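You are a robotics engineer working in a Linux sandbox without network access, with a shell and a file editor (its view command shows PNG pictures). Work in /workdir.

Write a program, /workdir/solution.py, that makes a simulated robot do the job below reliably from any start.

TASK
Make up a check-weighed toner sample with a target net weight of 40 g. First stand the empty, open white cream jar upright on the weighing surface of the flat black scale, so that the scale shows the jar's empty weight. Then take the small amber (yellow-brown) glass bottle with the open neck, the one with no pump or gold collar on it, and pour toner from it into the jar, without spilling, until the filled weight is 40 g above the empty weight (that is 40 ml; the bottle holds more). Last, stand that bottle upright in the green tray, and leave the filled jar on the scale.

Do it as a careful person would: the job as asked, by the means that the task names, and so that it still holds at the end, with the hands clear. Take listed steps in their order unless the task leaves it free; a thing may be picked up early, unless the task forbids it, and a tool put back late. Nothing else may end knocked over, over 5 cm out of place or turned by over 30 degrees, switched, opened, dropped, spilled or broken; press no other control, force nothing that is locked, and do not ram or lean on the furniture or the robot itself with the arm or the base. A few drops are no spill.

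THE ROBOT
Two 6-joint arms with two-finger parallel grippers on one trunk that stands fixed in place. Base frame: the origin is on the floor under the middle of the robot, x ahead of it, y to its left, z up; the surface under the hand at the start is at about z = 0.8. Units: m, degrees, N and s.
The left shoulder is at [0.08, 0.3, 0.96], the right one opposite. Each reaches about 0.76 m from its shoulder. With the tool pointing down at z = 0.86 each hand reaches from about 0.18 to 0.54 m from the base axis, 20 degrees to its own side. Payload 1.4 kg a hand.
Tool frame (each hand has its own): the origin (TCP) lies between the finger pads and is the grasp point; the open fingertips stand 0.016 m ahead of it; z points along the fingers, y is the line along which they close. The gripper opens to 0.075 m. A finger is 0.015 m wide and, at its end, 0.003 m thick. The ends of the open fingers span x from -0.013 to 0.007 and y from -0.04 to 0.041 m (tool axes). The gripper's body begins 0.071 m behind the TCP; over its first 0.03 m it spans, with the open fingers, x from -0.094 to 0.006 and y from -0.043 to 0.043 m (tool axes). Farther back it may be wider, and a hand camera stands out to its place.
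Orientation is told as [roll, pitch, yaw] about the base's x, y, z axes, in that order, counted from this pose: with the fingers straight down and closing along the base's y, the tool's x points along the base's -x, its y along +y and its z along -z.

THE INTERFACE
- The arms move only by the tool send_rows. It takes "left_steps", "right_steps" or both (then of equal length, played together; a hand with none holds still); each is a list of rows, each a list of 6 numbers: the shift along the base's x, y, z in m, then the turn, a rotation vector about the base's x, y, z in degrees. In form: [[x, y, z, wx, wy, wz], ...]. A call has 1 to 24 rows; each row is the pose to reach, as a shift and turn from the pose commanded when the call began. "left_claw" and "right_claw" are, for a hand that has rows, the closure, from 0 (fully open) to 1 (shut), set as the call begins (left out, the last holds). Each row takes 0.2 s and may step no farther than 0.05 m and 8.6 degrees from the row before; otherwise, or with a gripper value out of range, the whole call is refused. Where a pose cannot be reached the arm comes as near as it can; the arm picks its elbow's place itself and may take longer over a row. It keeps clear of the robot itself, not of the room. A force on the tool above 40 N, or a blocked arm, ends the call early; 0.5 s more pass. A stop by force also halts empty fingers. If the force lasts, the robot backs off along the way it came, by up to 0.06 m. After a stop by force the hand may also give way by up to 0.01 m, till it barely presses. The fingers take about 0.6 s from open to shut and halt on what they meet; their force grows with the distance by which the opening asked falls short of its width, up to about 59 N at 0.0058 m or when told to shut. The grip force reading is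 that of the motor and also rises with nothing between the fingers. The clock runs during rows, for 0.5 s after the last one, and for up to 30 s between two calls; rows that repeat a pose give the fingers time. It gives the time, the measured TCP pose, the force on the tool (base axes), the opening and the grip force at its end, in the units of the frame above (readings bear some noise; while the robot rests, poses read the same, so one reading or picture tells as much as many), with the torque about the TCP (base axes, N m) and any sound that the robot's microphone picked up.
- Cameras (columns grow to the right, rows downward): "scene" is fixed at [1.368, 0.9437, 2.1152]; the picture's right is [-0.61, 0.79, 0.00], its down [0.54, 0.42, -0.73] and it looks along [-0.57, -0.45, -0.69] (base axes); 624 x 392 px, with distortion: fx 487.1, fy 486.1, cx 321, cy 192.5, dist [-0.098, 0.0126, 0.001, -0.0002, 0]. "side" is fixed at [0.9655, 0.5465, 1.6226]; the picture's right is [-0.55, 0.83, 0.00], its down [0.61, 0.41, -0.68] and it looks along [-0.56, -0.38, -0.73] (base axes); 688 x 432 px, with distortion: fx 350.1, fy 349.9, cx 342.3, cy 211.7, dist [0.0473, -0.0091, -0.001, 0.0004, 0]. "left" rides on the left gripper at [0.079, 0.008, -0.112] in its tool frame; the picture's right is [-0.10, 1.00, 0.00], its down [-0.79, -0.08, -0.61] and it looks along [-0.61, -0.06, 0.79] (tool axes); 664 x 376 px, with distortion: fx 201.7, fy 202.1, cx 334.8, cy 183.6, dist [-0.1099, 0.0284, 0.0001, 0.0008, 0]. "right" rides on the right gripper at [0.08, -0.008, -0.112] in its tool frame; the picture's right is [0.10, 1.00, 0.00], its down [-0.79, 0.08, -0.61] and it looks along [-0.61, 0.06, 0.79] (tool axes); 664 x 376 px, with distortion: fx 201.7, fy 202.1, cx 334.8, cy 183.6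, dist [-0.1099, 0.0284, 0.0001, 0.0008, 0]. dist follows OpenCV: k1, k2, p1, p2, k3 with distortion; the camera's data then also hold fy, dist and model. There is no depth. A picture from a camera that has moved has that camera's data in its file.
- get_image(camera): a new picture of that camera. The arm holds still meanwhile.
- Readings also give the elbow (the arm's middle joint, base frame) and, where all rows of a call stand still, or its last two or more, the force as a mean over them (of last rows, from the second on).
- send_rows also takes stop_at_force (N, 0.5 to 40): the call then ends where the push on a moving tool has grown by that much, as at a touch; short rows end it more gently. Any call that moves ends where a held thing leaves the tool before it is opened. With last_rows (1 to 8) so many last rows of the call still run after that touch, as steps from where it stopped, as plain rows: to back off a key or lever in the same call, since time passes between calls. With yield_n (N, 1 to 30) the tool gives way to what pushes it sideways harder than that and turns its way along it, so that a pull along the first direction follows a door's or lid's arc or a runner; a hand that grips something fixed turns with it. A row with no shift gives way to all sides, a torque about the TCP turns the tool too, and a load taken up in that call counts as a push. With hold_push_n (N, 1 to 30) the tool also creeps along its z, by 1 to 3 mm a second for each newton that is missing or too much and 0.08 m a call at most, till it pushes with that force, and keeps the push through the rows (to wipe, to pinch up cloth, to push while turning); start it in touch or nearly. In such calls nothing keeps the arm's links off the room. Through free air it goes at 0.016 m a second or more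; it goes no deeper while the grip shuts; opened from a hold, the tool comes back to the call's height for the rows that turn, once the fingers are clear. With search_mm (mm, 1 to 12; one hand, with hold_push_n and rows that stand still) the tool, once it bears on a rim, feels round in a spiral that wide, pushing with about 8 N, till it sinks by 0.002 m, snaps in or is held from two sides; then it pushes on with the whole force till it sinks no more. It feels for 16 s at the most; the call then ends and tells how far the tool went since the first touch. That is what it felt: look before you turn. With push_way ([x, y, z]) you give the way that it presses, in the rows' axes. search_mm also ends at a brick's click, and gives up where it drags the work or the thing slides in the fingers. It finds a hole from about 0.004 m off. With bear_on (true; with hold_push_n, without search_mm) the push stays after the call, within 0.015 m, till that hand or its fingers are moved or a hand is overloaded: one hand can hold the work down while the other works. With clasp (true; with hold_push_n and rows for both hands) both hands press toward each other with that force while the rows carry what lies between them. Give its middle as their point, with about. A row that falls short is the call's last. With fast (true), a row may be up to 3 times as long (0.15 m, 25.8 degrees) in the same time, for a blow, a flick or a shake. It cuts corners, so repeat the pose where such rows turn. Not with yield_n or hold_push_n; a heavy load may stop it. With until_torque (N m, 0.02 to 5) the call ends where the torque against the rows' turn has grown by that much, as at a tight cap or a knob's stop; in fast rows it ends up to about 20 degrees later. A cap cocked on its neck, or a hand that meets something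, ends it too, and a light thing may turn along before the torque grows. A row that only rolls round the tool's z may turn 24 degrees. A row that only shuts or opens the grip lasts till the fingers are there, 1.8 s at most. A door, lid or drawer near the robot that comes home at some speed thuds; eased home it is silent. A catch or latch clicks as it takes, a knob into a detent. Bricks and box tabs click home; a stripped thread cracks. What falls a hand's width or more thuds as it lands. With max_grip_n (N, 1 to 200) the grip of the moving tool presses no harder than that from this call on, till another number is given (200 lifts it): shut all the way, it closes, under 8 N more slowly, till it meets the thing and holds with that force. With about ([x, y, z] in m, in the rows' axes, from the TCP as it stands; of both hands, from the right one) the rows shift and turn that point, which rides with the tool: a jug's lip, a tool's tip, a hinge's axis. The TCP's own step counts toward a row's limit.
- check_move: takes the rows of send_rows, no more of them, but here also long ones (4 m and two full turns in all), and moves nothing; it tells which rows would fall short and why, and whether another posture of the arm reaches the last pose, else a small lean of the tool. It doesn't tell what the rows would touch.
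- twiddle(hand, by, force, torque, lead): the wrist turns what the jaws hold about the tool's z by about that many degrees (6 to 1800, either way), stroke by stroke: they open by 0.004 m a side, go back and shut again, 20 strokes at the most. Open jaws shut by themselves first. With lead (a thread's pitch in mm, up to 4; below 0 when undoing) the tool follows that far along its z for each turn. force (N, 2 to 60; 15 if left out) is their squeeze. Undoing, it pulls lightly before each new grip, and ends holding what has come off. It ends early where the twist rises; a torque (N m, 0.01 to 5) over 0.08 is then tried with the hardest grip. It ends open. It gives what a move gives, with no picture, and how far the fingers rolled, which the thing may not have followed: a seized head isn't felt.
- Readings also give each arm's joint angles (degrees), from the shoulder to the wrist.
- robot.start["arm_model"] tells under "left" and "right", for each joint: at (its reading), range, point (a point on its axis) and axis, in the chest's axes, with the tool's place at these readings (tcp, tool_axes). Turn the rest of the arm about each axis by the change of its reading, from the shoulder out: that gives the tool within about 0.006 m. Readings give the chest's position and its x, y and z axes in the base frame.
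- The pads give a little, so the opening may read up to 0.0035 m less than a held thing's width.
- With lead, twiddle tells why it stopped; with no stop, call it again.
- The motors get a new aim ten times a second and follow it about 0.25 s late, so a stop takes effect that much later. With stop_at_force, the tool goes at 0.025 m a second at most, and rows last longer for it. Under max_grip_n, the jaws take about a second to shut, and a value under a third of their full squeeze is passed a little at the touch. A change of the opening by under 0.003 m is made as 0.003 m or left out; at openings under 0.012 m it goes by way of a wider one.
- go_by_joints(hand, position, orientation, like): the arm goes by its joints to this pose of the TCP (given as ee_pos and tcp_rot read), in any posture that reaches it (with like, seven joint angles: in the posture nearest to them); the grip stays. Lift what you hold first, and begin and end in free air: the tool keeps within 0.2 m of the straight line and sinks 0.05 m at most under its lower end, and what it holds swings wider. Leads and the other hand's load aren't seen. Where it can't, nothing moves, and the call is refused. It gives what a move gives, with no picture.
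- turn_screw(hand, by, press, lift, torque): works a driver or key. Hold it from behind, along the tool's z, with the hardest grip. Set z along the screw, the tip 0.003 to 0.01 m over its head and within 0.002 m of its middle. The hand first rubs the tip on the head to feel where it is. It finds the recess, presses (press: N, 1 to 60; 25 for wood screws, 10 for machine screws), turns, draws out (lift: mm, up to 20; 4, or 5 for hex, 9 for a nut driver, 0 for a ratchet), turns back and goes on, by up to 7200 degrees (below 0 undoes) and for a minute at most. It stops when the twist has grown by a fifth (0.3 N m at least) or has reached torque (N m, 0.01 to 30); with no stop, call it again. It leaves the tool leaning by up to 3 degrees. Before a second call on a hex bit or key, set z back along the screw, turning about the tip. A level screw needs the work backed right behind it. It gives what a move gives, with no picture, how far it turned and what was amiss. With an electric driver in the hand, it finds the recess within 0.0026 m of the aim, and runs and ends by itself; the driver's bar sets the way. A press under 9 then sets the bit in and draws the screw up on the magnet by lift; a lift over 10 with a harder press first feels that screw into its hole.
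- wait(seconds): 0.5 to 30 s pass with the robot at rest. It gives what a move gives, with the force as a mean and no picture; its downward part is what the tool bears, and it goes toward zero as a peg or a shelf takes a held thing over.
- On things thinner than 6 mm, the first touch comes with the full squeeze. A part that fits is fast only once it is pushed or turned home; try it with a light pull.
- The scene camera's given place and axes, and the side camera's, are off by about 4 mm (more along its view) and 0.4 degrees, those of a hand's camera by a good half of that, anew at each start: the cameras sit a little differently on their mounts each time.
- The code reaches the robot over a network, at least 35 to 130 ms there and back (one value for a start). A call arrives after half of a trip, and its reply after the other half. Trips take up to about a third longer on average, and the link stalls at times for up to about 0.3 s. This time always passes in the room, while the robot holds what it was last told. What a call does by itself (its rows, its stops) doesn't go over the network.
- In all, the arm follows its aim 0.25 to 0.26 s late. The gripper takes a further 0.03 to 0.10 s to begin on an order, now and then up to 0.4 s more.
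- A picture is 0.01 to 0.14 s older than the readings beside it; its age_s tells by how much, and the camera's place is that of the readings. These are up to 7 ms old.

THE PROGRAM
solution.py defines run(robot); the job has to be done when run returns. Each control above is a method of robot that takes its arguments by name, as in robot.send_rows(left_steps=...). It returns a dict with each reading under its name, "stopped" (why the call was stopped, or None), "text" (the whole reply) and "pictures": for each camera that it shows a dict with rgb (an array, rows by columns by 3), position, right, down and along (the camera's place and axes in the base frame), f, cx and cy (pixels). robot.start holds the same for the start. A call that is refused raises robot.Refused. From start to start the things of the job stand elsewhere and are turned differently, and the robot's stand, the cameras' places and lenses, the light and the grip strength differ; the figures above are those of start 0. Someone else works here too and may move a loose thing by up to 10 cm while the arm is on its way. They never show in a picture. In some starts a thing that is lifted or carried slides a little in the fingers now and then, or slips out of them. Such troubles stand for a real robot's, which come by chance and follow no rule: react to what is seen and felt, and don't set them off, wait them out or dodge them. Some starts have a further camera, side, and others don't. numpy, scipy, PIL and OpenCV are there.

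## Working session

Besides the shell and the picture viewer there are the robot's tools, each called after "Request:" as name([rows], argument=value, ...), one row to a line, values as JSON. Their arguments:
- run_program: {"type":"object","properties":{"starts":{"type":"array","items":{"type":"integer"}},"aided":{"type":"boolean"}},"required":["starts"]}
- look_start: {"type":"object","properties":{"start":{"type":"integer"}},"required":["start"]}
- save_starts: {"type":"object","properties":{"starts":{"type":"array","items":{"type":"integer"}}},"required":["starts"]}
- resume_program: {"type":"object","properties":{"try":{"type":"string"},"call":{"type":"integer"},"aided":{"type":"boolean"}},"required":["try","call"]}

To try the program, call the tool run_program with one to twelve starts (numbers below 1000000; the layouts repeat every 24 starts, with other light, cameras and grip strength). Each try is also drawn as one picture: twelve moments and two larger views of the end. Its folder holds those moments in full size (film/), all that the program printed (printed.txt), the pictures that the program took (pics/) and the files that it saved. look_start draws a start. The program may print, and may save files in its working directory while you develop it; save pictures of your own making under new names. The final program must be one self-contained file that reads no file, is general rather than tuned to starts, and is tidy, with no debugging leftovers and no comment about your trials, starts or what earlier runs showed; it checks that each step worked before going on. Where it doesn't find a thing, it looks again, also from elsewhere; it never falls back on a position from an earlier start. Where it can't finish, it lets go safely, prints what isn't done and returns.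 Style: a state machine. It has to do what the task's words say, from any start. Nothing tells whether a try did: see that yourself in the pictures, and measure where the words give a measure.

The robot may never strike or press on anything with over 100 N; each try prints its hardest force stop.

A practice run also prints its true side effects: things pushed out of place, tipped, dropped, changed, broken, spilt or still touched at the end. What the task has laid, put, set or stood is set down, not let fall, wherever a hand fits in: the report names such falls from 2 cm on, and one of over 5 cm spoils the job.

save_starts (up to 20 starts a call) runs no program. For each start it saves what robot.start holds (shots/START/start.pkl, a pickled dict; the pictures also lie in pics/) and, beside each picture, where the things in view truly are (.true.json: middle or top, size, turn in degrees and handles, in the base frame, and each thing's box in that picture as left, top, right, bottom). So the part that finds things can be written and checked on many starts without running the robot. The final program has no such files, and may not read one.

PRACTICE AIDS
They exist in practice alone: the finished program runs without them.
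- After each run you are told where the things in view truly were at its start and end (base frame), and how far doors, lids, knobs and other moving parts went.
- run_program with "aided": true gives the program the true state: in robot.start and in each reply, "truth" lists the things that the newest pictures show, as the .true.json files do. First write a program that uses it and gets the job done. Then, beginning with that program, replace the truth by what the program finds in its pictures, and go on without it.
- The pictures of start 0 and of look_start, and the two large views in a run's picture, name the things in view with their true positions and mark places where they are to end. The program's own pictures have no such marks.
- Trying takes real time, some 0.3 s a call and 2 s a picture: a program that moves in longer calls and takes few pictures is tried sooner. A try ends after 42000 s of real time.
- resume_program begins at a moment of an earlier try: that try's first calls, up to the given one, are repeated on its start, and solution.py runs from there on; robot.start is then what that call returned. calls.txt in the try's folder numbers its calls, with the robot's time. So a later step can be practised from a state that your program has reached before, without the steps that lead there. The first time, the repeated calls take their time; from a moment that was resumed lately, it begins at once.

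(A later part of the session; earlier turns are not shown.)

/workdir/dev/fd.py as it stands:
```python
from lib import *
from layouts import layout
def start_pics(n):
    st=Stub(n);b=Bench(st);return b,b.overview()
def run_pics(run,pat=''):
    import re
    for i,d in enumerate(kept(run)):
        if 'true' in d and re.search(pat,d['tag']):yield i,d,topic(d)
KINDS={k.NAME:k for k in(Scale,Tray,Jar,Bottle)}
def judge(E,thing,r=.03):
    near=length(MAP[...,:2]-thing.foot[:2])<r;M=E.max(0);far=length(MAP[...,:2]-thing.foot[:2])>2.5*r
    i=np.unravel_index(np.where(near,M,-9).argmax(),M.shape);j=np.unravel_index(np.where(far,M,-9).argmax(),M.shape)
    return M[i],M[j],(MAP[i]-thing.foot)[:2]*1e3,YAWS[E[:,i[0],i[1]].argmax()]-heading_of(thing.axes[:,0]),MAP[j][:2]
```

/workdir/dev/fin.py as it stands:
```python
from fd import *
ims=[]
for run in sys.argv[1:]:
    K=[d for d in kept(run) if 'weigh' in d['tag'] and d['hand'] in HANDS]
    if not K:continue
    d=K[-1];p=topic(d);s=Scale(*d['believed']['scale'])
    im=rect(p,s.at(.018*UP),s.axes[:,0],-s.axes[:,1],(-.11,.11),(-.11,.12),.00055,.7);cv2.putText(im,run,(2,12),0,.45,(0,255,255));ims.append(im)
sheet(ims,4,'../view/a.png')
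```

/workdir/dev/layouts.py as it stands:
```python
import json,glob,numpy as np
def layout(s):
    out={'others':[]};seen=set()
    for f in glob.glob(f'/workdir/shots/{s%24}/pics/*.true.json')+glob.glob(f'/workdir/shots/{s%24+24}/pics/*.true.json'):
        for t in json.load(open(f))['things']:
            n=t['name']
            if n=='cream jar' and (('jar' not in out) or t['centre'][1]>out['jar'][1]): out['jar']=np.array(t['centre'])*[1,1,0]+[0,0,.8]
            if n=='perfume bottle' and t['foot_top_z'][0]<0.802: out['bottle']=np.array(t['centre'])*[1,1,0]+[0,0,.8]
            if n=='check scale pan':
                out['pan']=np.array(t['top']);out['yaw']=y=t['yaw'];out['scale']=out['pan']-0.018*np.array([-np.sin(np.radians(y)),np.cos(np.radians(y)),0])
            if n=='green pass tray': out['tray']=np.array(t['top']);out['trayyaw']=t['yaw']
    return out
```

Request:
run_program(starts=[59,67,70,77,78,81,84,87,88,91], aided=true)

```text
start 59: the program ran to its end; ended at 331 s after 287 calls; force stops 0; side effects: none; picture: runs/021_start59/film.png
truly, at the start (base frame, m): cream jar middle [0.341, -0.276, 0.828], turned 67.0 degrees; check scale pan top [0.423, -0.016, 0.818], turned -87.0 degrees; perfume bottle middle [0.469, 0.303, 0.844], turned 12.0 degrees; green pass tray top [0.701, -0.001, 0.804], turned -3.0 degrees; bottle collar middle [0.614, -0.303, 0.892], turned -117.0 degrees; crimped bottle middle [0.614, -0.303, 0.851], turned -117.0 degrees; check scale tare button middle [0.322, -0.076, 0.819], slid to -0.0 (shut 0.0, open 0.002); bottle collar middle [0.608, -0.173, 0.892], turned -169.0 degrees; crimped bottle middle [0.608, -0.173, 0.851], turned -169.0 degrees; perfume bottle middle [0.616, -0.448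, 0.848], turned 75.0 degrees; collar tray middle [0.646, -0.236, 0.817], turned -87.0 degrees; wiping cloth middle [0.657, 0.285, 0.801], its own corners [[0.698, 0.387, 0.801], [0.696, 0.387, 0.803], [0.703, 0.189, 0.803], [0.705, 0.188, 0.801]], 54% lying open; bottle collar middle [0.681, -0.234, 0.892], turned -11.0 degrees; check scale middle [0.405, -0.017, 0.809], turned -87.0 degrees; crimped bottle middle [0.681, -0.234, 0.851], turned -11.0 degrees; perfume bottle middle [0.696, -0.444, 0.848], turned -180.0 degrees
truly, at the end (base frame, m): cream jar middle [0.428, -0.013, 0.846], turned 74.0 degrees; check scale pan top [0.423, -0.016, 0.818], turned -87.0 degrees; perfume bottle middle [0.673, 0.015, 0.848], turned -21.0 degrees; green pass tray top [0.701, -0.001, 0.804], turned -3.0 degrees; perfume bottle middle [0.616, -0.448, 0.848], turned 75.0 degrees; perfume bottle middle [0.622, -0.568, 0.848], turned 56.0 degrees; bottle collar middle [0.614, -0.303, 0.892], turned -117.0 degrees; jar lid middle [0.619, -0.718, 0.851], turned 63.0 degrees; bottle tray middle [0.659, -0.506, 0.817], turned -87.0 degrees; crimped bottle middle [0.614, -0.303, 0.851], turned -117.0 degrees; cream jar middle [0.619, -0.718, 0.828], turned 63.0 degrees; perfume bottle middle [0.696, -0.444, 0.848], turned -180.0 degrees; perfume bottle middle [0.701, -0.564, 0.848], turned 119.0 degrees
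truly, parts that move: check scale tare button slides from 0 (shut) to 2 (open) mm: -0 at the start, -0 to -0 on the way, -0 at the end
The empty jar weighs 40 g.
pour: the bottle slipped out of the left hand
Done: the jar on the scale holds 41 g, and the bottle stands in the tray.

start 67: the program ran to its end; ended at 328 s after 281 calls; force stops 0; side effects: none; picture: runs/021_start67/film.png
truly, at the start (base frame, m): cream jar middle [0.654, -0.143, 0.828], turned 115.0 degrees; check scale pan top [0.609, 0.016, 0.818], turned -50.0 degrees; perfume bottle middle [0.422, 0.098, 0.844], turned -95.0 degrees; green pass tray top [0.792, 0.278, 0.804], turned -141.0 degrees; wiping cloth middle [0.614, 0.397, 0.801], its own corners [[0.585, 0.504, 0.801], [0.585, 0.502, 0.803], [0.709, 0.348, 0.803], [0.711, 0.349, 0.801]], 54% lying open; check scale tare button middle [0.564, -0.093, 0.819], slid to -0.0 (shut 0.0, open 0.002); check scale middle [0.595, 0.005, 0.809], turned -50.0 degrees; pass tray middle [0.792, 0.278, 0.817], turned -141.0 degrees
truly, at the end (base frame, m): cream jar middle [0.582, 0.018, 0.846], turned 132.0 degrees; check scale pan top [0.609, 0.016, 0.818], turned -50.0 degrees; perfume bottle middle [0.727, 0.259, 0.848], turned -48.0 degrees; green pass tray top [0.792, 0.278, 0.804], turned -141.0 degrees; wiping cloth middle [0.614, 0.397, 0.801], its own corners [[0.585, 0.504, 0.801], [0.585, 0.502, 0.803], [0.709, 0.348, 0.803], [0.711, 0.349, 0.801]], 54% lying open
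truly, parts that move: check scale tare button slides from 0 (shut) to 2 (open) mm: -0 at the start, -0 to -0 on the way, -0 at the end
The empty jar weighs 40 g.
Done: the jar on the scale holds 40 g, and the bottle stands in the tray.

start 70: the program ran to its end; ended at 343 s after 287 calls; force stops 0; side effects: none; picture: runs/021_start70/film.png
truly, at the start (base frame, m): cream jar middle [0.435, -0.253, 0.828], turned 136.0 degrees; check scale pan top [0.479, -0.008, 0.818], turned -94.0 degrees; perfume bottle middle [0.349, 0.286, 0.845], turned 167.0 degrees; green pass tray top [0.73, -0.04, 0.804], turned 176.0 degrees; bottle collar middle [0.636, -0.314, 0.892], turned -123.0 degrees; crimped bottle middle [0.636, -0.314, 0.851], turned -123.0 degrees; check scale tare button middle [0.371, -0.056, 0.819], slid to -0.0 (shut 0.0, open 0.002); bottle collar middle [0.644, -0.184, 0.892], turned -176.0 degrees; crimped bottle middle [0.644, -0.184, 0.851], turned -176.0 degrees; perfume bottle middle [0.621, -0.458, 0.848], turned 69.0 degrees; collar tray middle [0.675, -0.251, 0.817], turned -94.0 degrees; check scale middle [0.461, -0.007, 0.809], turned -94.0 degrees; bottle collar middle [0.71, -0.254, 0.892], turned -18.0 degrees; crimped bottle middle [0.71, -0.254, 0.851], turned -18.0 degrees; perfume bottle middle [0.701, -0.464, 0.848], turned 174.0 degrees; bottle tray middle [0.657, -0.521, 0.817], turned -94.0 degrees
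truly, at the end (base frame, m): cream jar middle [0.487, -0.003, 0.846], turned 168.0 degrees; check scale pan top [0.479, -0.008, 0.818], turned -94.0 degrees; perfume bottle middle [0.696, -0.063, 0.848], turned 126.0 degrees; green pass tray top [0.73, -0.04, 0.804], turned 176.0 degrees; perfume bottle middle [0.613, -0.578, 0.848], turned 49.0 degrees; perfume bottle middle [0.621, -0.458, 0.848], turned 69.0 degrees; jar lid middle [0.593, -0.727, 0.851], turned 57.0 degrees; cream jar middle [0.593, -0.727, 0.828], turned 57.0 degrees; bottle tray middle [0.657, -0.521, 0.817], turned -94.0 degrees; bottle collar middle [0.636, -0.314, 0.892], turned -123.0 degrees; crimped bottle middle [0.636, -0.314, 0.851], turned -123.0 degrees; perfume bottle middle [0.693, -0.583, 0.848], turned 112.0 degrees; perfume bottle middle [0.701, -0.464, 0.848], turned 174.0 degrees
truly, parts that move: check scale tare button slides from 0 (shut) to 2 (open) mm: -0 at the start, -0 to -0 on the way, -0 at the end
The empty jar weighs 40 g.
Done: the jar on the scale holds 40 g, and the bottle stands in the tray.

start 77: the program ran to its end; ended at 374 s after 312 calls; force stops 0; side effects: none; picture: runs/021_start77/film.png
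truly, at the start (base frame, m): cream jar middle [0.401, -0.446, 0.828], turned -69.0 degrees; check scale pan top [0.468, -0.102, 0.818], turned -96.0 degrees; perfume bottle middle [0.522, 0.146, 0.844], turned 141.0 degrees; green pass tray top [0.75, -0.083, 0.804], turned -152.0 degrees; check scale tare button middle [0.358, -0.146, 0.819], slid to -0.0 (shut 0.0, open 0.002); check scale middle [0.45, -0.1, 0.809], turned -96.0 degrees; bottle collar middle [0.627, -0.284, 0.892], turned -178.0 degrees; crimped bottle middle [0.627, -0.284, 0.851], turned -178.0 degrees; bottle collar middle [0.614, -0.413, 0.892], turned -125.0 degrees; crimped bottle middle [0.614, -0.413, 0.851], turned -125.0 degrees; collar tray middle [0.655, -0.352, 0.817], turned -96.0 degrees; bottle collar middle [0.69, -0.356, 0.892], turned -20.0 degrees; crimped bottle middle [0.69, -0.356, 0.851], turned -20.0 degrees; perfume bottle middle [0.594, -0.557, 0.848], turned 67.0 degrees; wiping cloth middle [0.742, 0.162, 0.801], its own corners [[0.798, 0.257, 0.801], [0.797, 0.257, 0.803], [0.774, 0.06, 0.803], [0.776, 0.059, 0.801]], 54% lying open; perfume bottle middle [0.674, -0.565, 0.848], turned 172.0 degrees
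truly, at the end (base frame, m): cream jar middle [0.477, -0.098, 0.846], turned -51.0 degrees; check scale pan top [0.468, -0.102, 0.818], turned -96.0 degrees; perfume bottle middle [0.691, -0.095, 0.848], turned 136.0 degrees; green pass tray top [0.75, -0.083, 0.804], turned -152.0 degrees; perfume bottle middle [0.594, -0.557, 0.848], turned 67.0 degrees; bottle collar middle [0.614, -0.413, 0.892], turned -125.0 degrees; perfume bottle middle [0.582, -0.677, 0.848], turned 47.0 degrees; crimped bottle middle [0.614, -0.413, 0.851], turned -125.0 degrees; bottle tray middle [0.628, -0.621, 0.817], turned -96.0 degrees; perfume bottle middle [0.674, -0.565, 0.848], turned 172.0 degrees; jar lid middle [0.557, -0.825, 0.851], turned 55.0 degrees; bottle collar middle [0.627, -0.284, 0.892], turned -178.0 degrees; perfume bottle middle [0.662, -0.685, 0.848], turned 110.0 degrees; check scale tare button middle [0.358, -0.146, 0.819], slid to -0.0 (shut 0.0, open 0.002); cream jar middle [0.557, -0.825, 0.828], turned 55.0 degrees
truly, parts that move: check scale tare button slides from 0 (shut) to 2 (open) mm: -0 at the start, -0 to -0 on the way, -0 at the end
pick_jar: the jar is not seen where it was
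The empty jar weighs 40 g.
place_bottle: the bottle is not seen where it was
Done: the jar on the scale holds 41 g, and the bottle stands in the tray.

start 78: the program ran to its end; ended at 447 s after 365 calls; force stops 0; side effects: none; picture: runs/021_start78/film.png
truly, at the start (base frame, m): cream jar middle [0.651, -0.236, 0.828], turned 9.0 degrees; check scale pan top [0.613, -0.043, 0.818], turned -51.0 degrees; perfume bottle middle [0.43, 0.262, 0.844], turned 20.0 degrees; green pass tray top [0.746, 0.163, 0.804], turned -135.0 degrees; check scale tare button middle [0.567, -0.152, 0.819], slid to -0.0 (shut 0.0, open 0.002); check scale middle [0.599, -0.055, 0.809], turned -51.0 degrees; wiping cloth middle [0.619, 0.338, 0.801], its own corners [[0.591, 0.444, 0.801], [0.59, 0.443, 0.803], [0.713, 0.288, 0.803], [0.716, 0.289, 0.801]], 54% lying open
truly, at the end (base frame, m): cream jar middle [0.583, -0.04, 0.846], turned 33.0 degrees; check scale pan top [0.613, -0.043, 0.818], turned -51.0 degrees; perfume bottle middle [0.706, 0.144, 0.848], turned -53.0 degrees; green pass tray top [0.746, 0.163, 0.804], turned -135.0 degrees; wiping cloth middle [0.619, 0.338, 0.801], its own corners [[0.591, 0.444, 0.801], [0.59, 0.443, 0.803], [0.713, 0.288, 0.803], [0.716, 0.289, 0.801]], 54% lying open
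truly, parts that move: check scale tare button slides from 0 (shut) to 2 (open) mm: -0 at the start, -0 to -0 on the way, -0 at the end
The empty jar weighs 40 g.
pick_bottle: the bottle is not seen where it was
pour: the right arm was stopped on its way
Done: the jar on the scale holds 41 g, and the bottle stands in the tray.

start 81: the program ran to its end; ended at 375 s after 342 calls; force stops 0; side effects: none; picture: runs/021_start81/film.png
truly, at the start (base frame, m): cream jar middle [0.304, -0.116, 0.828], turned -54.0 degrees; check scale pan top [0.425, 0.036, 0.818], turned -96.0 degrees; perfume bottle middle [0.39, 0.358, 0.844], turned -148.0 degrees; green pass tray top [0.694, 0.045, 0.804], turned -105.0 degrees; bottle collar middle [0.573, -0.274, 0.892], turned -125.0 degrees; crimped bottle middle [0.573, -0.274, 0.851], turned -125.0 degrees; perfume bottle middle [0.554, -0.418, 0.848], turned 67.0 degrees; bottle collar middle [0.585, -0.145, 0.892], turned -177.0 degrees; collar tray middle [0.614, -0.213, 0.817], turned -96.0 degrees; crimped bottle middle [0.585, -0.145, 0.851], turned -177.0 degrees; bottle collar middle [0.649, -0.216, 0.892], turned -19.0 degrees; crimped bottle middle [0.649, -0.216, 0.851], turned -19.0 degrees; perfume bottle middle [0.634, -0.426, 0.848], turned 172.0 degrees; check scale middle [0.407, 0.038, 0.809], turned -96.0 degrees; bottle tray middle [0.588, -0.482, 0.817], turned -96.0 degrees; perfume bottle middle [0.542, -0.538, 0.848], turned 47.0 degrees
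truly, at the end (base frame, m): cream jar middle [0.432, 0.041, 0.846], turned -64.0 degrees; check scale pan top [0.425, 0.036, 0.818], turned -96.0 degrees; perfume bottle middle [0.688, 0.056, 0.848], turned -131.0 degrees; green pass tray top [0.694, 0.045, 0.804], turned -105.0 degrees; perfume bottle middle [0.542, -0.538, 0.848], turned 47.0 degrees; jar lid middle [0.518, -0.686, 0.851], turned 55.0 degrees; perfume bottle middle [0.554, -0.418, 0.848], turned 67.0 degrees; cream jar middle [0.518, -0.686, 0.828], turned 55.0 degrees; bottle tray middle [0.588, -0.482, 0.817], turned -96.0 degrees; perfume bottle middle [0.622, -0.545, 0.848], turned 110.0 degrees; bottle collar middle [0.573, -0.274, 0.892], turned -125.0 degrees; perfume bottle middle [0.634, -0.426, 0.848], turned 172.0 degrees; crimped bottle middle [0.573, -0.274, 0.851], turned -125.0 degrees
truly, parts that move: check scale tare button slides from 0 (shut) to 2 (open) mm: -0 at the start, -0 to -0 on the way, -0 at the end
pick_jar: the jar is not seen where it was
pick_jar: the jar has slid in the right hand
The empty jar weighs 40 g.
Done: the jar on the scale holds 41 g, and the bottle stands in the tray.

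start 84: the program ran to its end; ended at 327 s after 291 calls; force stops 0; side effects: none; picture: runs/021_start84/film.png
truly, at the start (base frame, m): cream jar middle [0.48, -0.455, 0.828], turned 32.0 degrees; check scale pan top [0.482, -0.134, 0.818], turned -86.0 degrees; perfume bottle middle [0.382, 0.217, 0.844], turned -27.0 degrees; green pass tray top [0.739, -0.073, 0.804], turned 95.0 degrees; check scale tare button middle [0.382, -0.195, 0.819], slid to -0.0 (shut 0.0, open 0.002); check scale middle [0.464, -0.135, 0.809], turned -86.0 degrees; bottle collar middle [0.669, -0.287, 0.892], turned -168.0 degrees; crimped bottle middle [0.669, -0.287, 0.851], turned -168.0 degrees; bottle collar middle [0.677, -0.417, 0.892], turned -116.0 degrees; crimped bottle middle [0.677, -0.417, 0.851], turned -116.0 degrees; collar tray middle [0.708, -0.35, 0.817], turned -86.0 degrees; wiping cloth middle [0.71, 0.171, 0.801], its own corners [[0.75, 0.274, 0.801], [0.748, 0.274, 0.803], [0.758, 0.076, 0.803], [0.76, 0.075, 0.801]], 54% lying open; bottle collar middle [0.743, -0.348, 0.892], turned -10.0 degrees; crimped bottle middle [0.743, -0.348, 0.851], turned -10.0 degrees; perfume bottle middle [0.682, -0.562, 0.848], turned 76.0 degrees; pass tray middle [0.739, -0.073, 0.817], turned 95.0 degrees
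truly, at the end (base frame, m): cream jar middle [0.488, -0.131, 0.846], turned 73.0 degrees; perfume bottle middle [0.717, -0.137, 0.848], turned -51.0 degrees; green pass tray top [0.739, -0.073, 0.804], turned 95.0 degrees; check scale tare button middle [0.382, -0.195, 0.819], slid to -0.0 (shut 0.0, open 0.002); bottle collar middle [0.677, -0.417, 0.892], turned -116.0 degrees; perfume bottle middle [0.682, -0.562, 0.848], turned 76.0 degrees; crimped bottle middle [0.677, -0.417, 0.851], turned -116.0 degrees
truly, parts that move: check scale tare button slides from 0 (shut) to 2 (open) mm: -0 at the start, -0 to -0 on the way, -0 at the end
The empty jar weighs 40 g.
Done: the jar on the scale holds 40 g, and the bottle stands in the tray.

start 87: the program ran to its end; ended at 317 s after 286 calls; force stops 0; side effects: none; picture: runs/021_start87/film.png
truly, at the start (base frame, m): cream jar middle [0.537, -0.191, 0.828], turned 53.0 degrees; check scale pan top [0.476, 0.004, 0.818], turned -88.0 degrees; perfume bottle middle [0.398, 0.185, 0.844], turned -47.0 degrees; green pass tray top [0.717, 0.049, 0.804], turned 90.0 degrees; check scale tare button middle [0.374, -0.055, 0.819], slid to -0.0 (shut 0.0, open 0.002); bottle collar middle [0.664, -0.285, 0.892], turned -117.0 degrees; crimped bottle middle [0.664, -0.285, 0.851], turned -117.0 degrees; perfume bottle middle [0.664, -0.43, 0.848], turned 75.0 degrees; bottle collar middle [0.659, -0.155, 0.892], turned -170.0 degrees; crimped bottle middle [0.659, -0.155, 0.851], turned -170.0 degrees; check scale middle [0.458, 0.003, 0.809], turned -88.0 degrees; collar tray middle [0.696, -0.218, 0.817], turned -88.0 degrees; wiping cloth middle [0.713, 0.303, 0.801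], its own corners [[0.755, 0.405, 0.801], [0.753, 0.404, 0.803], [0.758, 0.206, 0.803], [0.76, 0.205, 0.801]], 54% lying open; bottle collar middle [0.731, -0.217, 0.892], turned -12.0 degrees; crimped bottle middle [0.731, -0.217, 0.851], turned -12.0 degrees; bottle tray middle [0.706, -0.488, 0.817], turned -88.0 degrees
truly, at the end (base frame, m): cream jar middle [0.482, 0.008, 0.846], turned 82.0 degrees; check scale pan top [0.476, 0.004, 0.818], turned -88.0 degrees; perfume bottle middle [0.705, 0.073, 0.848], turned -22.0 degrees; green pass tray top [0.717, 0.049, 0.804], turned 90.0 degrees; perfume bottle middle [0.668, -0.55, 0.848], turned 55.0 degrees; perfume bottle middle [0.664, -0.43, 0.848], turned 75.0 degrees; jar lid middle [0.664, -0.7, 0.851], turned 63.0 degrees; bottle collar middle [0.664, -0.285, 0.892], turned -117.0 degrees
truly, parts that move: check scale tare button slides from 0 (shut) to 2 (open) mm: -0 at the start, -0 to -0 on the way, -0 at the end
The empty jar weighs 40 g.
Done: the jar on the scale holds 40 g, and the bottle stands in the tray.

start 88: the program ran to its end; ended at 364 s after 319 calls; force stops 0; side effects: none; picture: runs/021_start88/film.png
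truly, at the start (base frame, m): cream jar middle [0.73, -0.216, 0.828], turned 35.0 degrees; check scale pan top [0.599, 0.043, 0.818], turned -51.0 degrees; perfume bottle middle [0.335, 0.255, 0.844], turned -137.0 degrees; green pass tray top [0.755, 0.273, 0.804], turned -136.0 degrees; wiping cloth middle [0.606, 0.424, 0.801], its own corners [[0.578, 0.531, 0.801], [0.577, 0.53, 0.803], [0.7, 0.375, 0.803], [0.703, 0.375, 0.801]], 54% lying open; check scale tare button middle [0.554, -0.065, 0.819], slid to -0.0 (shut 0.0, open 0.002); check scale middle [0.586, 0.032, 0.809], turned -51.0 degrees; pass tray middle [0.755, 0.273, 0.817], turned -136.0 degrees
truly, at the end (base frame, m): cream jar middle [0.571, 0.044, 0.846], turned 62.0 degrees; check scale pan top [0.599, 0.043, 0.818], turned -51.0 degrees; perfume bottle middle [0.735, 0.276, 0.848], turned -87.0 degrees; green pass tray top [0.755, 0.273, 0.804], turned -136.0 degrees; wiping cloth middle [0.606, 0.424, 0.801], its own corners [[0.578, 0.531, 0.801], [0.577, 0.53, 0.803], [0.7, 0.375, 0.803], [0.703, 0.375, 0.801]], 54% lying open
truly, parts that move: check scale tare button slides from 0 (shut) to 2 (open) mm: -0 at the start, -0 to -0 on the way, -0 at the end
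The empty jar weighs 40 g.
Done: the jar on the scale holds 40 g, and the bottle stands in the tray.

start 91: the program ran to its end; ended at 366 s after 329 calls; force stops 0; side effects: none; picture: runs/021_start91/film.png
truly, at the start (base frame, m): cream jar middle [0.654, -0.143, 0.828], turned 115.0 degrees; check scale pan top [0.609, 0.016, 0.818], turned -50.0 degrees; perfume bottle middle [0.422, 0.098, 0.844], turned -95.0 degrees; green pass tray top [0.792, 0.278, 0.804], turned -141.0 degrees; wiping cloth middle [0.614, 0.397, 0.801], its own corners [[0.585, 0.504, 0.801], [0.585, 0.502, 0.803], [0.709, 0.348, 0.803], [0.711, 0.349, 0.801]], 54% lying open; check scale tare button middle [0.564, -0.093, 0.819], slid to -0.0 (shut 0.0, open 0.002); check scale middle [0.595, 0.005, 0.809], turned -50.0 degrees; pass tray middle [0.792, 0.278, 0.817], turned -141.0 degrees
truly, at the end (base frame, m): cream jar middle [0.581, 0.018, 0.846], turned 134.0 degrees; check scale pan top [0.609, 0.016, 0.818], turned -50.0 degrees; perfume bottle middle [0.733, 0.249, 0.848], turned -67.0 degrees; green pass tray top [0.792, 0.278, 0.804], turned -141.0 degrees; wiping cloth middle [0.614, 0.397, 0.801], its own corners [[0.585, 0.504, 0.801], [0.585, 0.502, 0.803], [0.709, 0.348, 0.803], [0.711, 0.349, 0.801]], 54% lying open
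truly, parts that move: check scale tare button slides from 0 (shut) to 2 (open) mm: -0 at the start, -0 to -0 on the way, -0 at the end
The empty jar weighs 40 g.
pick_bottle: the bottle has slid in the left hand
Done: the jar on the scale holds 40 g, and the bottle stands in the tray.
```

```bash
cd /workdir/dev; cp -r ../src /tmp/src_021; for s in 59 67 70 77 78 81 84 87 88 91; do echo "== $s"; grep -E 'POUR|TOUCH|TROUBLE|END' ../runs/021_start$s/log.txt; done; python fin.py $(for s in 59 67 70 77 78 81 84 87 88 91; do echo 021_start$s; done)
```

```text
== 59
TROUBLE the bottle slipped out of the left hand
  POUR 71.0 69.8 0.0 262.7 [ 5.  3. 42.]
  POUR 91.0 89.7 33.0 271.2 [-6.  1. 17.]
  POUR 93.8 92.4 33.7 276.5 [-4.  2. 19.]
  POUR 96.3 94.9 40.3 281.6 [-5.  2. 19.]
END real 1564 cpu 31 pics 105
== 67
  POUR 71.0 69.8 0.0 241.4 [ 0. -5. 68.]
  POUR 91.0 89.7 34.7 250.3 [-10.  -8.  35.]
  POUR 93.1 91.7 37.3 255.8 [-9. -6. 36.]
  POUR 94.2 93.2 38.7 261.1 [-10.  -5.  29.]
  POUR 94.8 94.0 40.0 266.4 [-9. -4. 31.]
END real 1889 cpu 26 pics 99
== 70
  POUR 71.0 69.8 0.0 253.7 [ 1.  3. 52.]
  POUR 91.0 89.4 24.7 260.9 [-10.   4.  38.]
  POUR 94.0 92.2 29.7 266.2 [-10.   4.  34.]
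  POUR 97.0 95.4 33.7 271.6 [-10.   2.  29.]
  POUR 99.5 98.0 38.0 276.8 [-11.   4.  33.]
  POUR 100.3 98.8 40.0 282.0 [-10.   4.  34.]
END real 1881 cpu 28 pics 102
== 77
TROUBLE the jar is not seen where it was
  POUR 71.0 69.6 0.0 261.1 [ 6.  1. 37.]
  POUR 91.0 89.3 33.7 272.0 [-5.  2. 20.]
  POUR 93.5 91.8 34.7 277.7 [-5.  2. 19.]
  POUR 95.7 94.3 38.0 283.7 [-7.  2. 19.]
  POUR 96.5 95.0 39.0 289.2 [-6.  2. 18.]
  POUR 97.1 95.5 41.0 294.7 [-6.  2. 16.]
TROUBLE the bottle is not seen where it was
END real 1875 cpu 33 pics 114
== 78
TROUBLE the bottle is not seen where it was
  POUR 71.0 70.1 0.0 285.8 [ 1.  5. 50.]
  POUR 91.0 89.5 32.7 294.9 [-9.  6. 30.]
  POUR 93.9 92.7 36.0 300.7 [-11.   4.  31.]
  POUR 95.5 94.2 36.0 306.3 [-9.  3. 34.]
  POUR 97.1 96.0 40.3 311.9 [-10.   4.  34.]
TROUBLE the right arm was stopped on its way
END real 2105 cpu 40 pics 124
== 81
TROUBLE the jar is not seen where it was
TROUBLE the jar has slid in the right hand
  POUR 71.0 69.9 0.0 286.8 [ 6.  1. 39.]
  POUR 91.0 89.6 34.7 296.6 [-5.  2. 19.]
  POUR 93.1 91.5 38.7 303.2 [-5.  3. 18.]
  POUR 93.7 92.4 38.0 308.1 [-6.  1. 18.]
  POUR 94.5 93.2 39.0 313.0 [-5.  1. 17.]
  POUR 95.1 94.0 39.0 318.0 [-6.  1. 18.]
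  POUR 95.7 94.1 40.0 323.1 [-6.  2. 17.]
END real 2058 cpu 32 pics 122
== 84
  POUR 71.0 69.5 0.0 245.7 [ 5.  1. 40.]
  POUR 91.0 89.2 31.7 255.5 [-5.  1. 20.]
  POUR 94.0 92.5 37.7 260.7 [-6. -1. 17.]
  POUR 94.9 93.3 37.7 265.5 [-5. -1. 18.]
  POUR 95.9 94.3 38.0 270.4 [-5.  0. 19.]
  POUR 96.7 95.2 40.0 275.2 [-6.  1. 20.]
END real 1842 cpu 28 pics 104
== 87
  POUR 71.0 69.8 0.0 241.1 [ 5.  2. 45.]
  POUR 91.0 89.5 33.0 251.0 [-5.  1. 18.]
  POUR 93.8 92.4 35.0 256.2 [-6.  1. 18.]
  POUR 95.8 94.3 38.0 261.4 [-6.  1. 17.]
  POUR 96.6 95.2 40.0 266.3 [-6.  3. 19.]
END real 1601 cpu 26 pics 100
== 88
  POUR 71.0 69.7 0.0 264.5 [ 2. -5. 60.]
  POUR 91.0 89.4 34.0 272.7 [-7. -7. 32.]
  POUR 93.4 92.0 38.3 277.7 [-7. -3. 21.]
  POUR 94.1 92.9 38.0 282.5 [-8. -3. 23.]
  POUR 94.9 93.4 39.0 287.2 [-8. -4. 27.]
  POUR 95.5 94.1 40.0 292.0 [-8. -4. 29.]
END real 1850 cpu 30 pics 111
== 91
TROUBLE the bottle has slid in the left hand
  POUR 71.0 69.8 0.0 287.0 [-1. -6. 66.]
  POUR 91.0 89.5 34.0 297.8 [-9. -7. 39.]
  POUR 93.4 91.9 35.7 302.8 [-9. -5. 33.]
  POUR 95.1 94.0 39.0 307.9 [-9. -5. 35.]
  POUR 95.7 94.8 40.0 312.7 [-9. -5. 31.]
END real 1886 cpu 30 pics 110
```

View /workdir/view/a.png

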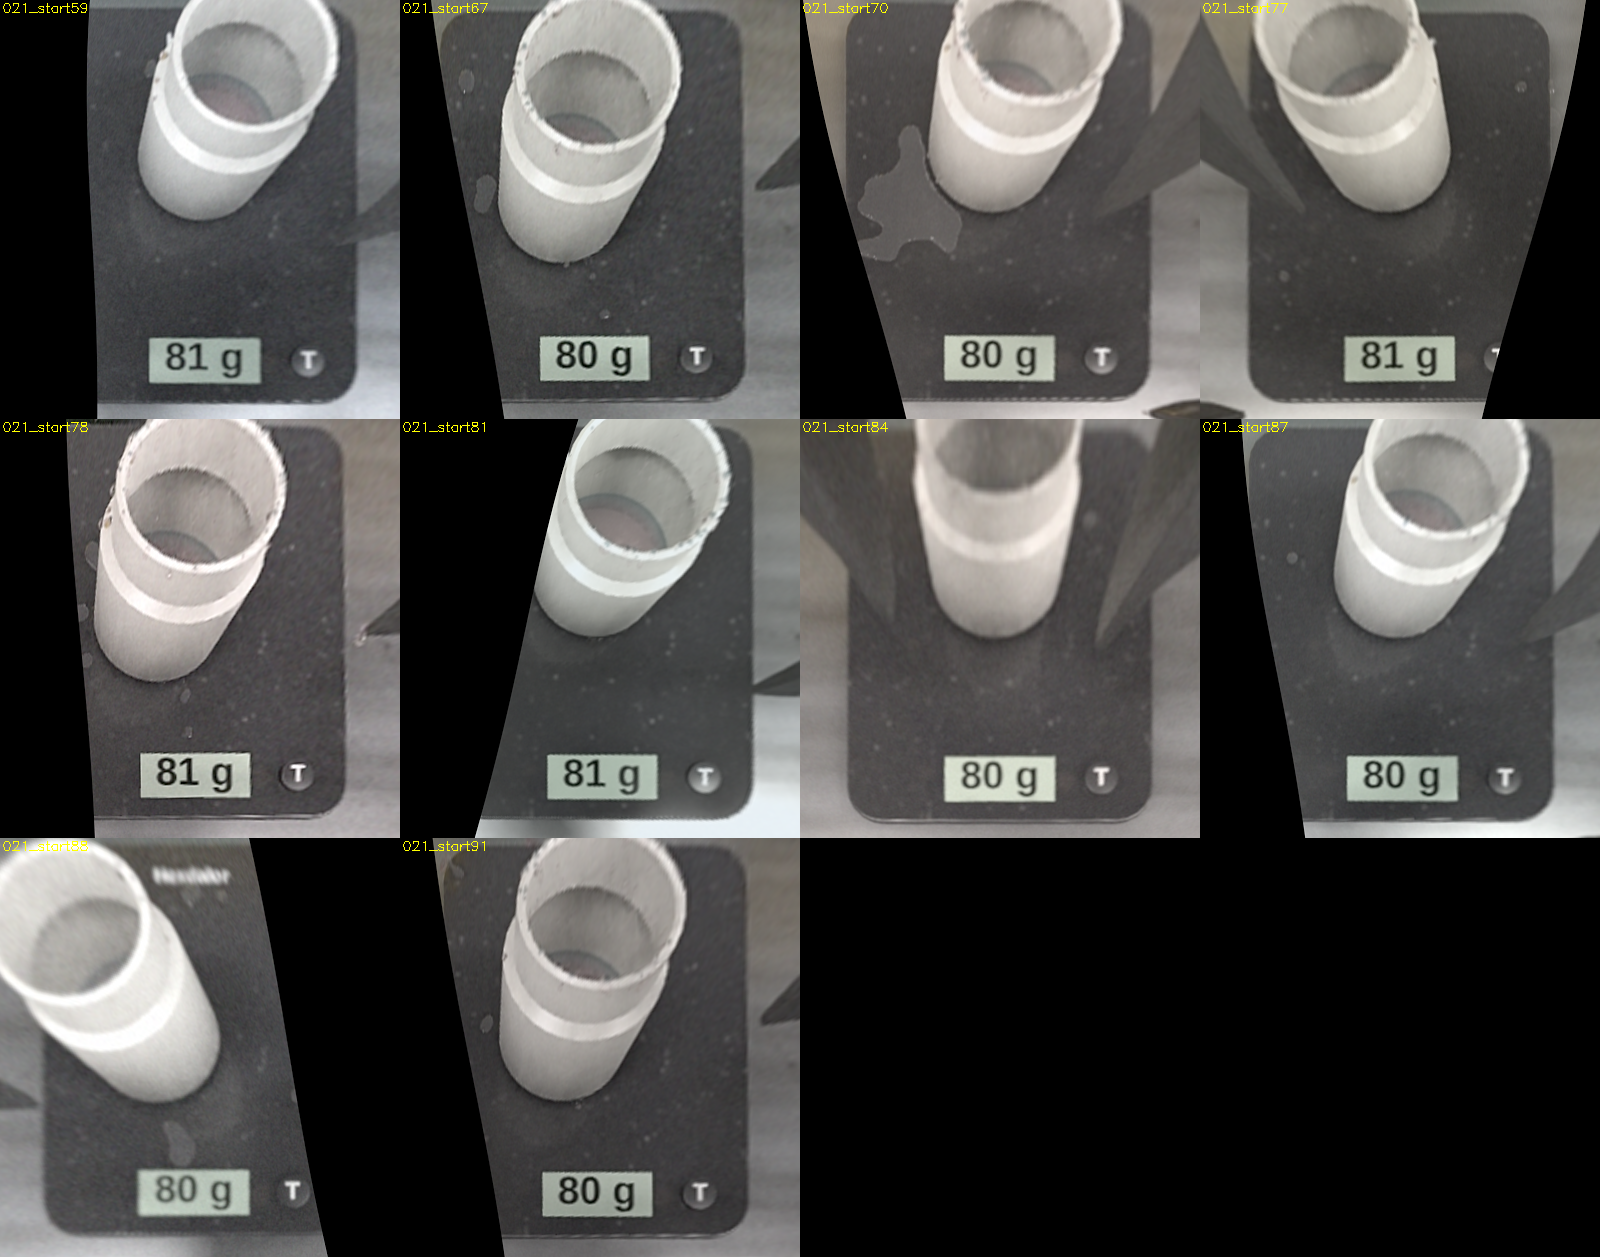

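```bash
cd /workdir/dev && ./lg 021_start70 'STATE pick_bottle' 110 | grep -v -E 'tint'
```

```text
STATE pick_bottle 194.0
  plan take the bottle right 0.1 (22, 11, 68) [63. 36. 90. -1. 90. -3.]
  refit bottle 0.51 1.0 [ 1.   4.  -0.   4.4  0.3]
    track err 46 [-5.  -9.9 -3.4]
  refit bottle 0.51 1.0 [ 0.8  3.2  0.  -0.1  0.2]
    track err 47 [ -5.9 -13.1   1.1]
  refit bottle 0.48 1.0 [-0.1 -3.9 -0.   5.  -0. ]
    track err 48 [-5.7 -9.2 -4. ]
  refit bottle 0.44 1.0 [-1.5 -1.8  0.1  6.2  0.2]
    track err 49 [-4.2 -7.4 -5.2]
  refit bottle 0.44 1.0 [-2.9 -6.5  0.   7.9 -0.3]
    track err 50 [-1.3 -0.9 -6.9]
  off centre [ 0.0015  0.0002 -0.0076]
    held err 51 [ -1.  -2. -10.] 5 4.3
  slide [-2.  0.  1.]
STATE pour 224.8
  plan pour [296.      0.     20.      0.014] right 1.18 (15, 5, 91) [35. 48. 52. 64. 89. 85.]
  plan beside right 1.33 (11, 23, 131) [ 55.  59.  47.  62. 145.  72.]
  carry [0.35  0.287 0.864] [0.398 0.175 0.858] [0.447 0.072 0.853] 0.864 0
    held err 52 [-3.  1. -4.] 2 1.6
  slide [ 2.  0. -2.]
  carry [0.447 0.072 0.853] [0.444 0.076 0.88 ] [0.456 0.069 0.908] 0.908 58
    held err 55 [-3.  2. -2.] 54 56.8
    held err 56 [-3.  2. -2.] 54 56.8
  confirm scale [1. 1. 0.] 0.93 0.93
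    held err 57 [-3.  2. -2.] 54 56.8
  route lacks 0.006794053561453042
    held err 58 [-4.  3. -1.] 54 56.9
  lacks H 0.19 0.81 0.9
    held err 59 [-4.  3. -1.] 54 56.9
    held err 60 [-4.  3. -1.] 54 56.9
  refit jar 0.9 0.88 [ 0.4 -0.5 -0.   0.9  0.4]
    track err 60 [-3.1 -1.3 -0.9]
    held err 61 [-4.  3. -1.] 54 56.9
    held err 62 [-4.  3. -1.] 54 56.9
    held err 63 [-4.  3. -1.] 54 56.9
  slide [ 0.  0. -2.]
    held err 64 [-4.  2. -0.] 67 69.8
    held err 65 [-4.  2. -0.] 67 69.8
  POUR 71.0 69.8 0.0 253.7 [ 1.  3. 52.]
    held err 66 [-4.  2. -0.] 67 69.8
  slide [ 2.  0. -1.]
    held err 67 [-3.  2.  0.] 86 89.4
    held err 68 [-3.  2.  0.] 86 89.4
    held err 69 [-3.  2.  0.] 86 89.4
    held err 70 [-3.  2.  0.] 86 89.4
  POUR 91.0 89.4 24.7 260.9 [-10.   4.  38.]
    held err 71 [-3.  2.  0.] 86 89.4
  slide [ 0.  0. -1.]
    held err 72 [-3.  2.  1.] 89 92.2
    held err 73 [-3.  2.  1.] 89 92.2
    held err 74 [-3.  2.  1.] 89 92.2
  POUR 94.0 92.2 29.7 266.2 [-10.   4.  34.]
    held err 75 [-3.  2.  1.] 89 92.2
  slide [ 0.  0. -2.]
    held err 76 [-3.  2.  0.] 93 95.4
    held err 77 [-3.  2.  0.] 93 95.4
    held err 78 [-3.  2.  0.] 93 95.4
  POUR 97.0 95.4 33.7 271.6 [-10.   2.  29.]
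    held err 79 [-3.  2.  0.] 93 95.4
  slide [ 0.  0. -2.]
    held err 80 [-4.  2.  1.] 95 98.0
    held err 81 [-4.  2.  1.] 95 98.0
    held err 82 [-4.  2.  1.] 95 98.0
  POUR 99.5 98.0 38.0 276.8 [-11.   4.  33.]
    held err 83 [-4.  2.  1.] 95 98.0
  slide [ 0.  0. -1.]
    held err 84 [-3.  2.  1.] 96 98.8
    held err 85 [-3.  2.  1.] 96 98.8
    held err 86 [-3.  2.  1.] 96 98.8
  POUR 100.3 98.8 40.0 282.0 [-10.   4.  34.]
    held err 87 [-3.  3. -2.] 52 57.9
    held err 88 [-3.  3. -2.] 52 57.9
    held err 89 [-3.  3. -2.] 52 57.9
  route lacks 0.008606064382494883
  plan beside right 1.32 (11, 23, 131) [ 55.  59.  47.  62. 145.  71.]
  carry [0.456 0.069 0.908] [0.433 0.079 0.878] [0.447 0.072 0.853] 0.908 58
    held err 90 [-2. -0. -7.] 5 1.0
  slide [ 0.  0. -3.]
STATE place_bottle 301.7
  plan put right 0.13 (12, 13, 17) [20. 61. 49. 16. 90. -3.]
  carry [0.447 0.072 0.853] [0.477 0.052 0.921] [ 0.684 -0.071  0.859] 0.922 0
    held err 93 [-4.  0. -4.] 5 1.1
    held err 94 [-4.  0. -4.] 5 1.1
  confirm tray [-11.   4.   0.] 1.0 1.0
    held err 95 [-4.  0. -4.] 5 1.1
  slide [ 0.  0. -2.]
  refit bottle 0.44 1.0 [ 7.1  1.7  0.   2.  -0.6]
    track err 96 [-2.9  2.1 -2. ]
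STATE check_result 320.4
END real 1881 cpu 28 pics 102
```

```bash
cd /workdir/dev && ./lg 021_start77 'STATE place_bottle' 50; echo; grep -n -B12 -A25 'TROUBLE the right arm' ../runs/021_start78/log.txt | cut -c1-220
```

```text
STATE place_bottle 314.7
  plan put right 0.25 (12, 14, 20) [ 12.  57.  61.   5.  66. -13.]
  carry [ 0.478 -0.014  0.853] [ 0.662 -0.015  0.871] [ 0.69  -0.101  0.859] 0.872 8
    held err 101 [-3.  5.  0.] 5 5.5
    held err 102 [-3.  5.  0.] 5 5.5
  confirm tray [-20.  -9.   0.] 0.78 0.78
    held err 103 [-3.  5. -1.] 8 8.3
  slide [ 0. -0.  1.]
  refit bottle 0.37 1.0 [ 2.4  0.9  0.   4.2 -0.4]
    tint 0.83
TROUBLE the bottle is not seen where it was
STATE recover 338.5
STATE find_things 345.6
  guess bottle [ 0.695 -0.09   0.804] 0.95
  recognise bottle 0.53 [  5. -10.   0.]
  refit bottle 0.56 1.0 [-3.6  4.  -0.  -0.6 -0.9]
    tint 0.96
  recognise bottle 0.5 [-5. -5.  0.]
  refit bottle 0.51 1.0 [ 4.7 -1.7 -0.  -1.9 -0.4]
    tint 0.95
  FOUND bottle 108 [ 0.6955 -0.0964  0.804 ] 180 [-5.  1. -0.] 0
  scale err [-1.2  0.9  0. ]
STATE check_result 355.6
END real 1875 cpu 33 pics 114

310-  POUR 95.5 94.2 36.0 306.3 [-9.  3. 34.]
311-    held err 87 [-0.  2. -3.] 94 94.2
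312-  slide [ 2.  0. -0.]
313-   r t=307.8 n=2 p=[0.5585 0.0266 0.9244] miss=[-1.1 -0.9 -4.4  1.6 -0.8  0.2] lead=[ 2.  1. 18.] gap=0.0431 
314-    held err 88 [-1.  2. -3.] 95 96.0
315-    read 79 (79, 0.97, 0.75, 0.0, 18)
316-    held err 89 [-1.  2. -3.] 95 96.0
317-    read 81 (81, 0.97, 0.91, 0.0, 18)
318-    held err 90 [-1.  2. -3.] 95 96.0
319-    read 81 (81, 0.97, 0.9, 0.0, 18)
320-  POUR 97.1 96.0 40.3 311.9 [-10.   4.  34.]
321-   r t=314.5 n=9 p=[0.5637 0.0123 0.9415] miss=[ -1.2   0.4 -18.3  -4.   -1.4   0.2] lead=[ 2.  1. 18.] gap=0.0431  row 8 (row 8: the arm can't take that pose from this posture; short by 0.003 m and 2.0 degrees)
322:TROUBLE the right arm was stopped on its way
323-STATE recover 314.5
324-  route lacks 0.006757561456086646
325-   l t=320.7 n=24 p=[0.3427 0.4874 1.0002] miss=[-34.2  12.4   8.3  -2.2  -0.7  -0.4] lead=[0. 0. 5.] gap=0.075 
326-   l t=321.7 n=2 p=[0.3155 0.4986 1.0135] miss=[-4.4 -1.5 -4.2 -0.2 -0.4 -0.1] lead=[0. 0. 5.] gap=0.075 
327-STATE pour 321.7
328-  plan pour [292.      0.5    30.      0.014] right 3.78 (1, 6, 54) [28. 64. 25. 66. 92. 91.]
329-  plan beside right 1.35 (12, 25, 71) [ 44.  60.  48.  35. 135.  42.]
330-  carry [0.556 0.033 0.928] [0.549 0.044 0.887] [0.562 0.042 0.853] 0.928 62
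331-   r t=326.5 n=18 p=[0.5569 0.0433 0.8744] miss=[ 4.  -0.3  4.4  0.  -1.7 -0.2] lead=[0. 0. 5.] gap=0.0426 
332-    held err 91 [ 0. -1. -2.] 2 1.7
333-  slide [ 4.  0. -1.]
334-  carry [0.562 0.042 0.853] [0.54  0.061 0.879] [0.573 0.038 0.908] 0.908 58
335-   r t=331.3 n=19 p=[0.57   0.0168 0.9146] miss=[ 5.4 -0.2  8.4  1.4 -1.2 -0.4] lead=[0. 0. 5.] gap=0.0426 
336-    held err 94 [-0.  2.  3.] 57 56.8
337-    held err 95 [-0.  2.  3.] 57 56.8
338-  confirm scale [-5.  7.  0.] 0.55 0.55
339-    held err 96 [-0.  2.  3.] 57 56.8
340-  sight right 0.78 0.64 [ 1.1  0.2  2.6 -0.  -0.4 -0.1]
341-  error 3.1 [-0.4 -0.3  0.3 -0.  -0.6  2.1 -0.9  0.6 -1.  -1.3  1.3  1.7 -0.1 -0.2 -0.   0.  -0.   0. ]
342-  plan view left 3.02 (14, 27, 106) [ 43.  16. 120.   6.  99. 104.]
343-  route lacks 0.004743286760795638
344-   l t=339.2 n=20 p=[ 0.4023 -0.0027  0.8666] miss=[-2.5 -3.3 -6.2  0.3  0.4 -0.5] lead=[0. 0. 5.] gap=0.075 
345-    held err 97 [-3.  2. -2.] 57 57.0
346-  lacks H 0.27 0.52 1.0
347-    held err 98 [-3.  2. -2.] 57 57.0
```

```bash
cd /workdir/dev && cat pv.py fd.py && python pv.py 021_start70:46,47,48,49,50,51
```

```text
# pv.py RUN:IDX[,IDX] ... : pictures with believed (red) and true (green) outlines
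from fd import *
ims=[]
for a in sys.argv[1:]:
    run,ids=a.split(':');K=kept(run)
    for i in map(int,ids.split(',')):
        d=K[i];p=topic(d)
        outs=[np.vstack([KINDS[n](*v).outline(p.position).points for n,v in d.get(k,{}).items()]+[np.zeros((0,3))]) for k in('believed','true')]
        if os.environ.get('PLAIN'):outs=[]
        im=overlay(p,[o[p.shows(o)] for o in outs if len(o)],float(os.environ.get('Z',1.2)));cv2.putText(im,f'{run} {i} {d["hand"]} {d["tag"]}',(2,12),0,.45,(0,255,255));ims.append(im)
sheet(ims,int(os.environ.get('C',2)),'../view/a.png')
from lib import *
from layouts import layout
def start_pics(n):
    st=Stub(n);b=Bench(st);return b,b.overview()
def run_pics(run,pat=''):
    import re
    for i,d in enumerate(kept(run)):
        if 'true' in d and re.search(pat,d['tag']):yield i,d,topic(d)
KINDS={k.NAME:k for k in(Scale,Tray,Jar,Bottle)}
def judge(E,thing,r=.03):
    near=length(MAP[...,:2]-thing.foot[:2])<r;M=E.max(0);far=length(MAP[...,:2]-thing.foot[:2])>2.5*r
    i=np.unravel_index(np.where(near,M,-9).argmax(),M.shape);j=np.unravel_index(np.where(far,M,-9).argmax(),M.shape)
    return M[i],M[j],(MAP[i]-thing.foot)[:2]*1e3,YAWS[E[:,i[0],i[1]].argmax()]-heading_of(thing.axes[:,0]),MAP[j][:2]
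```

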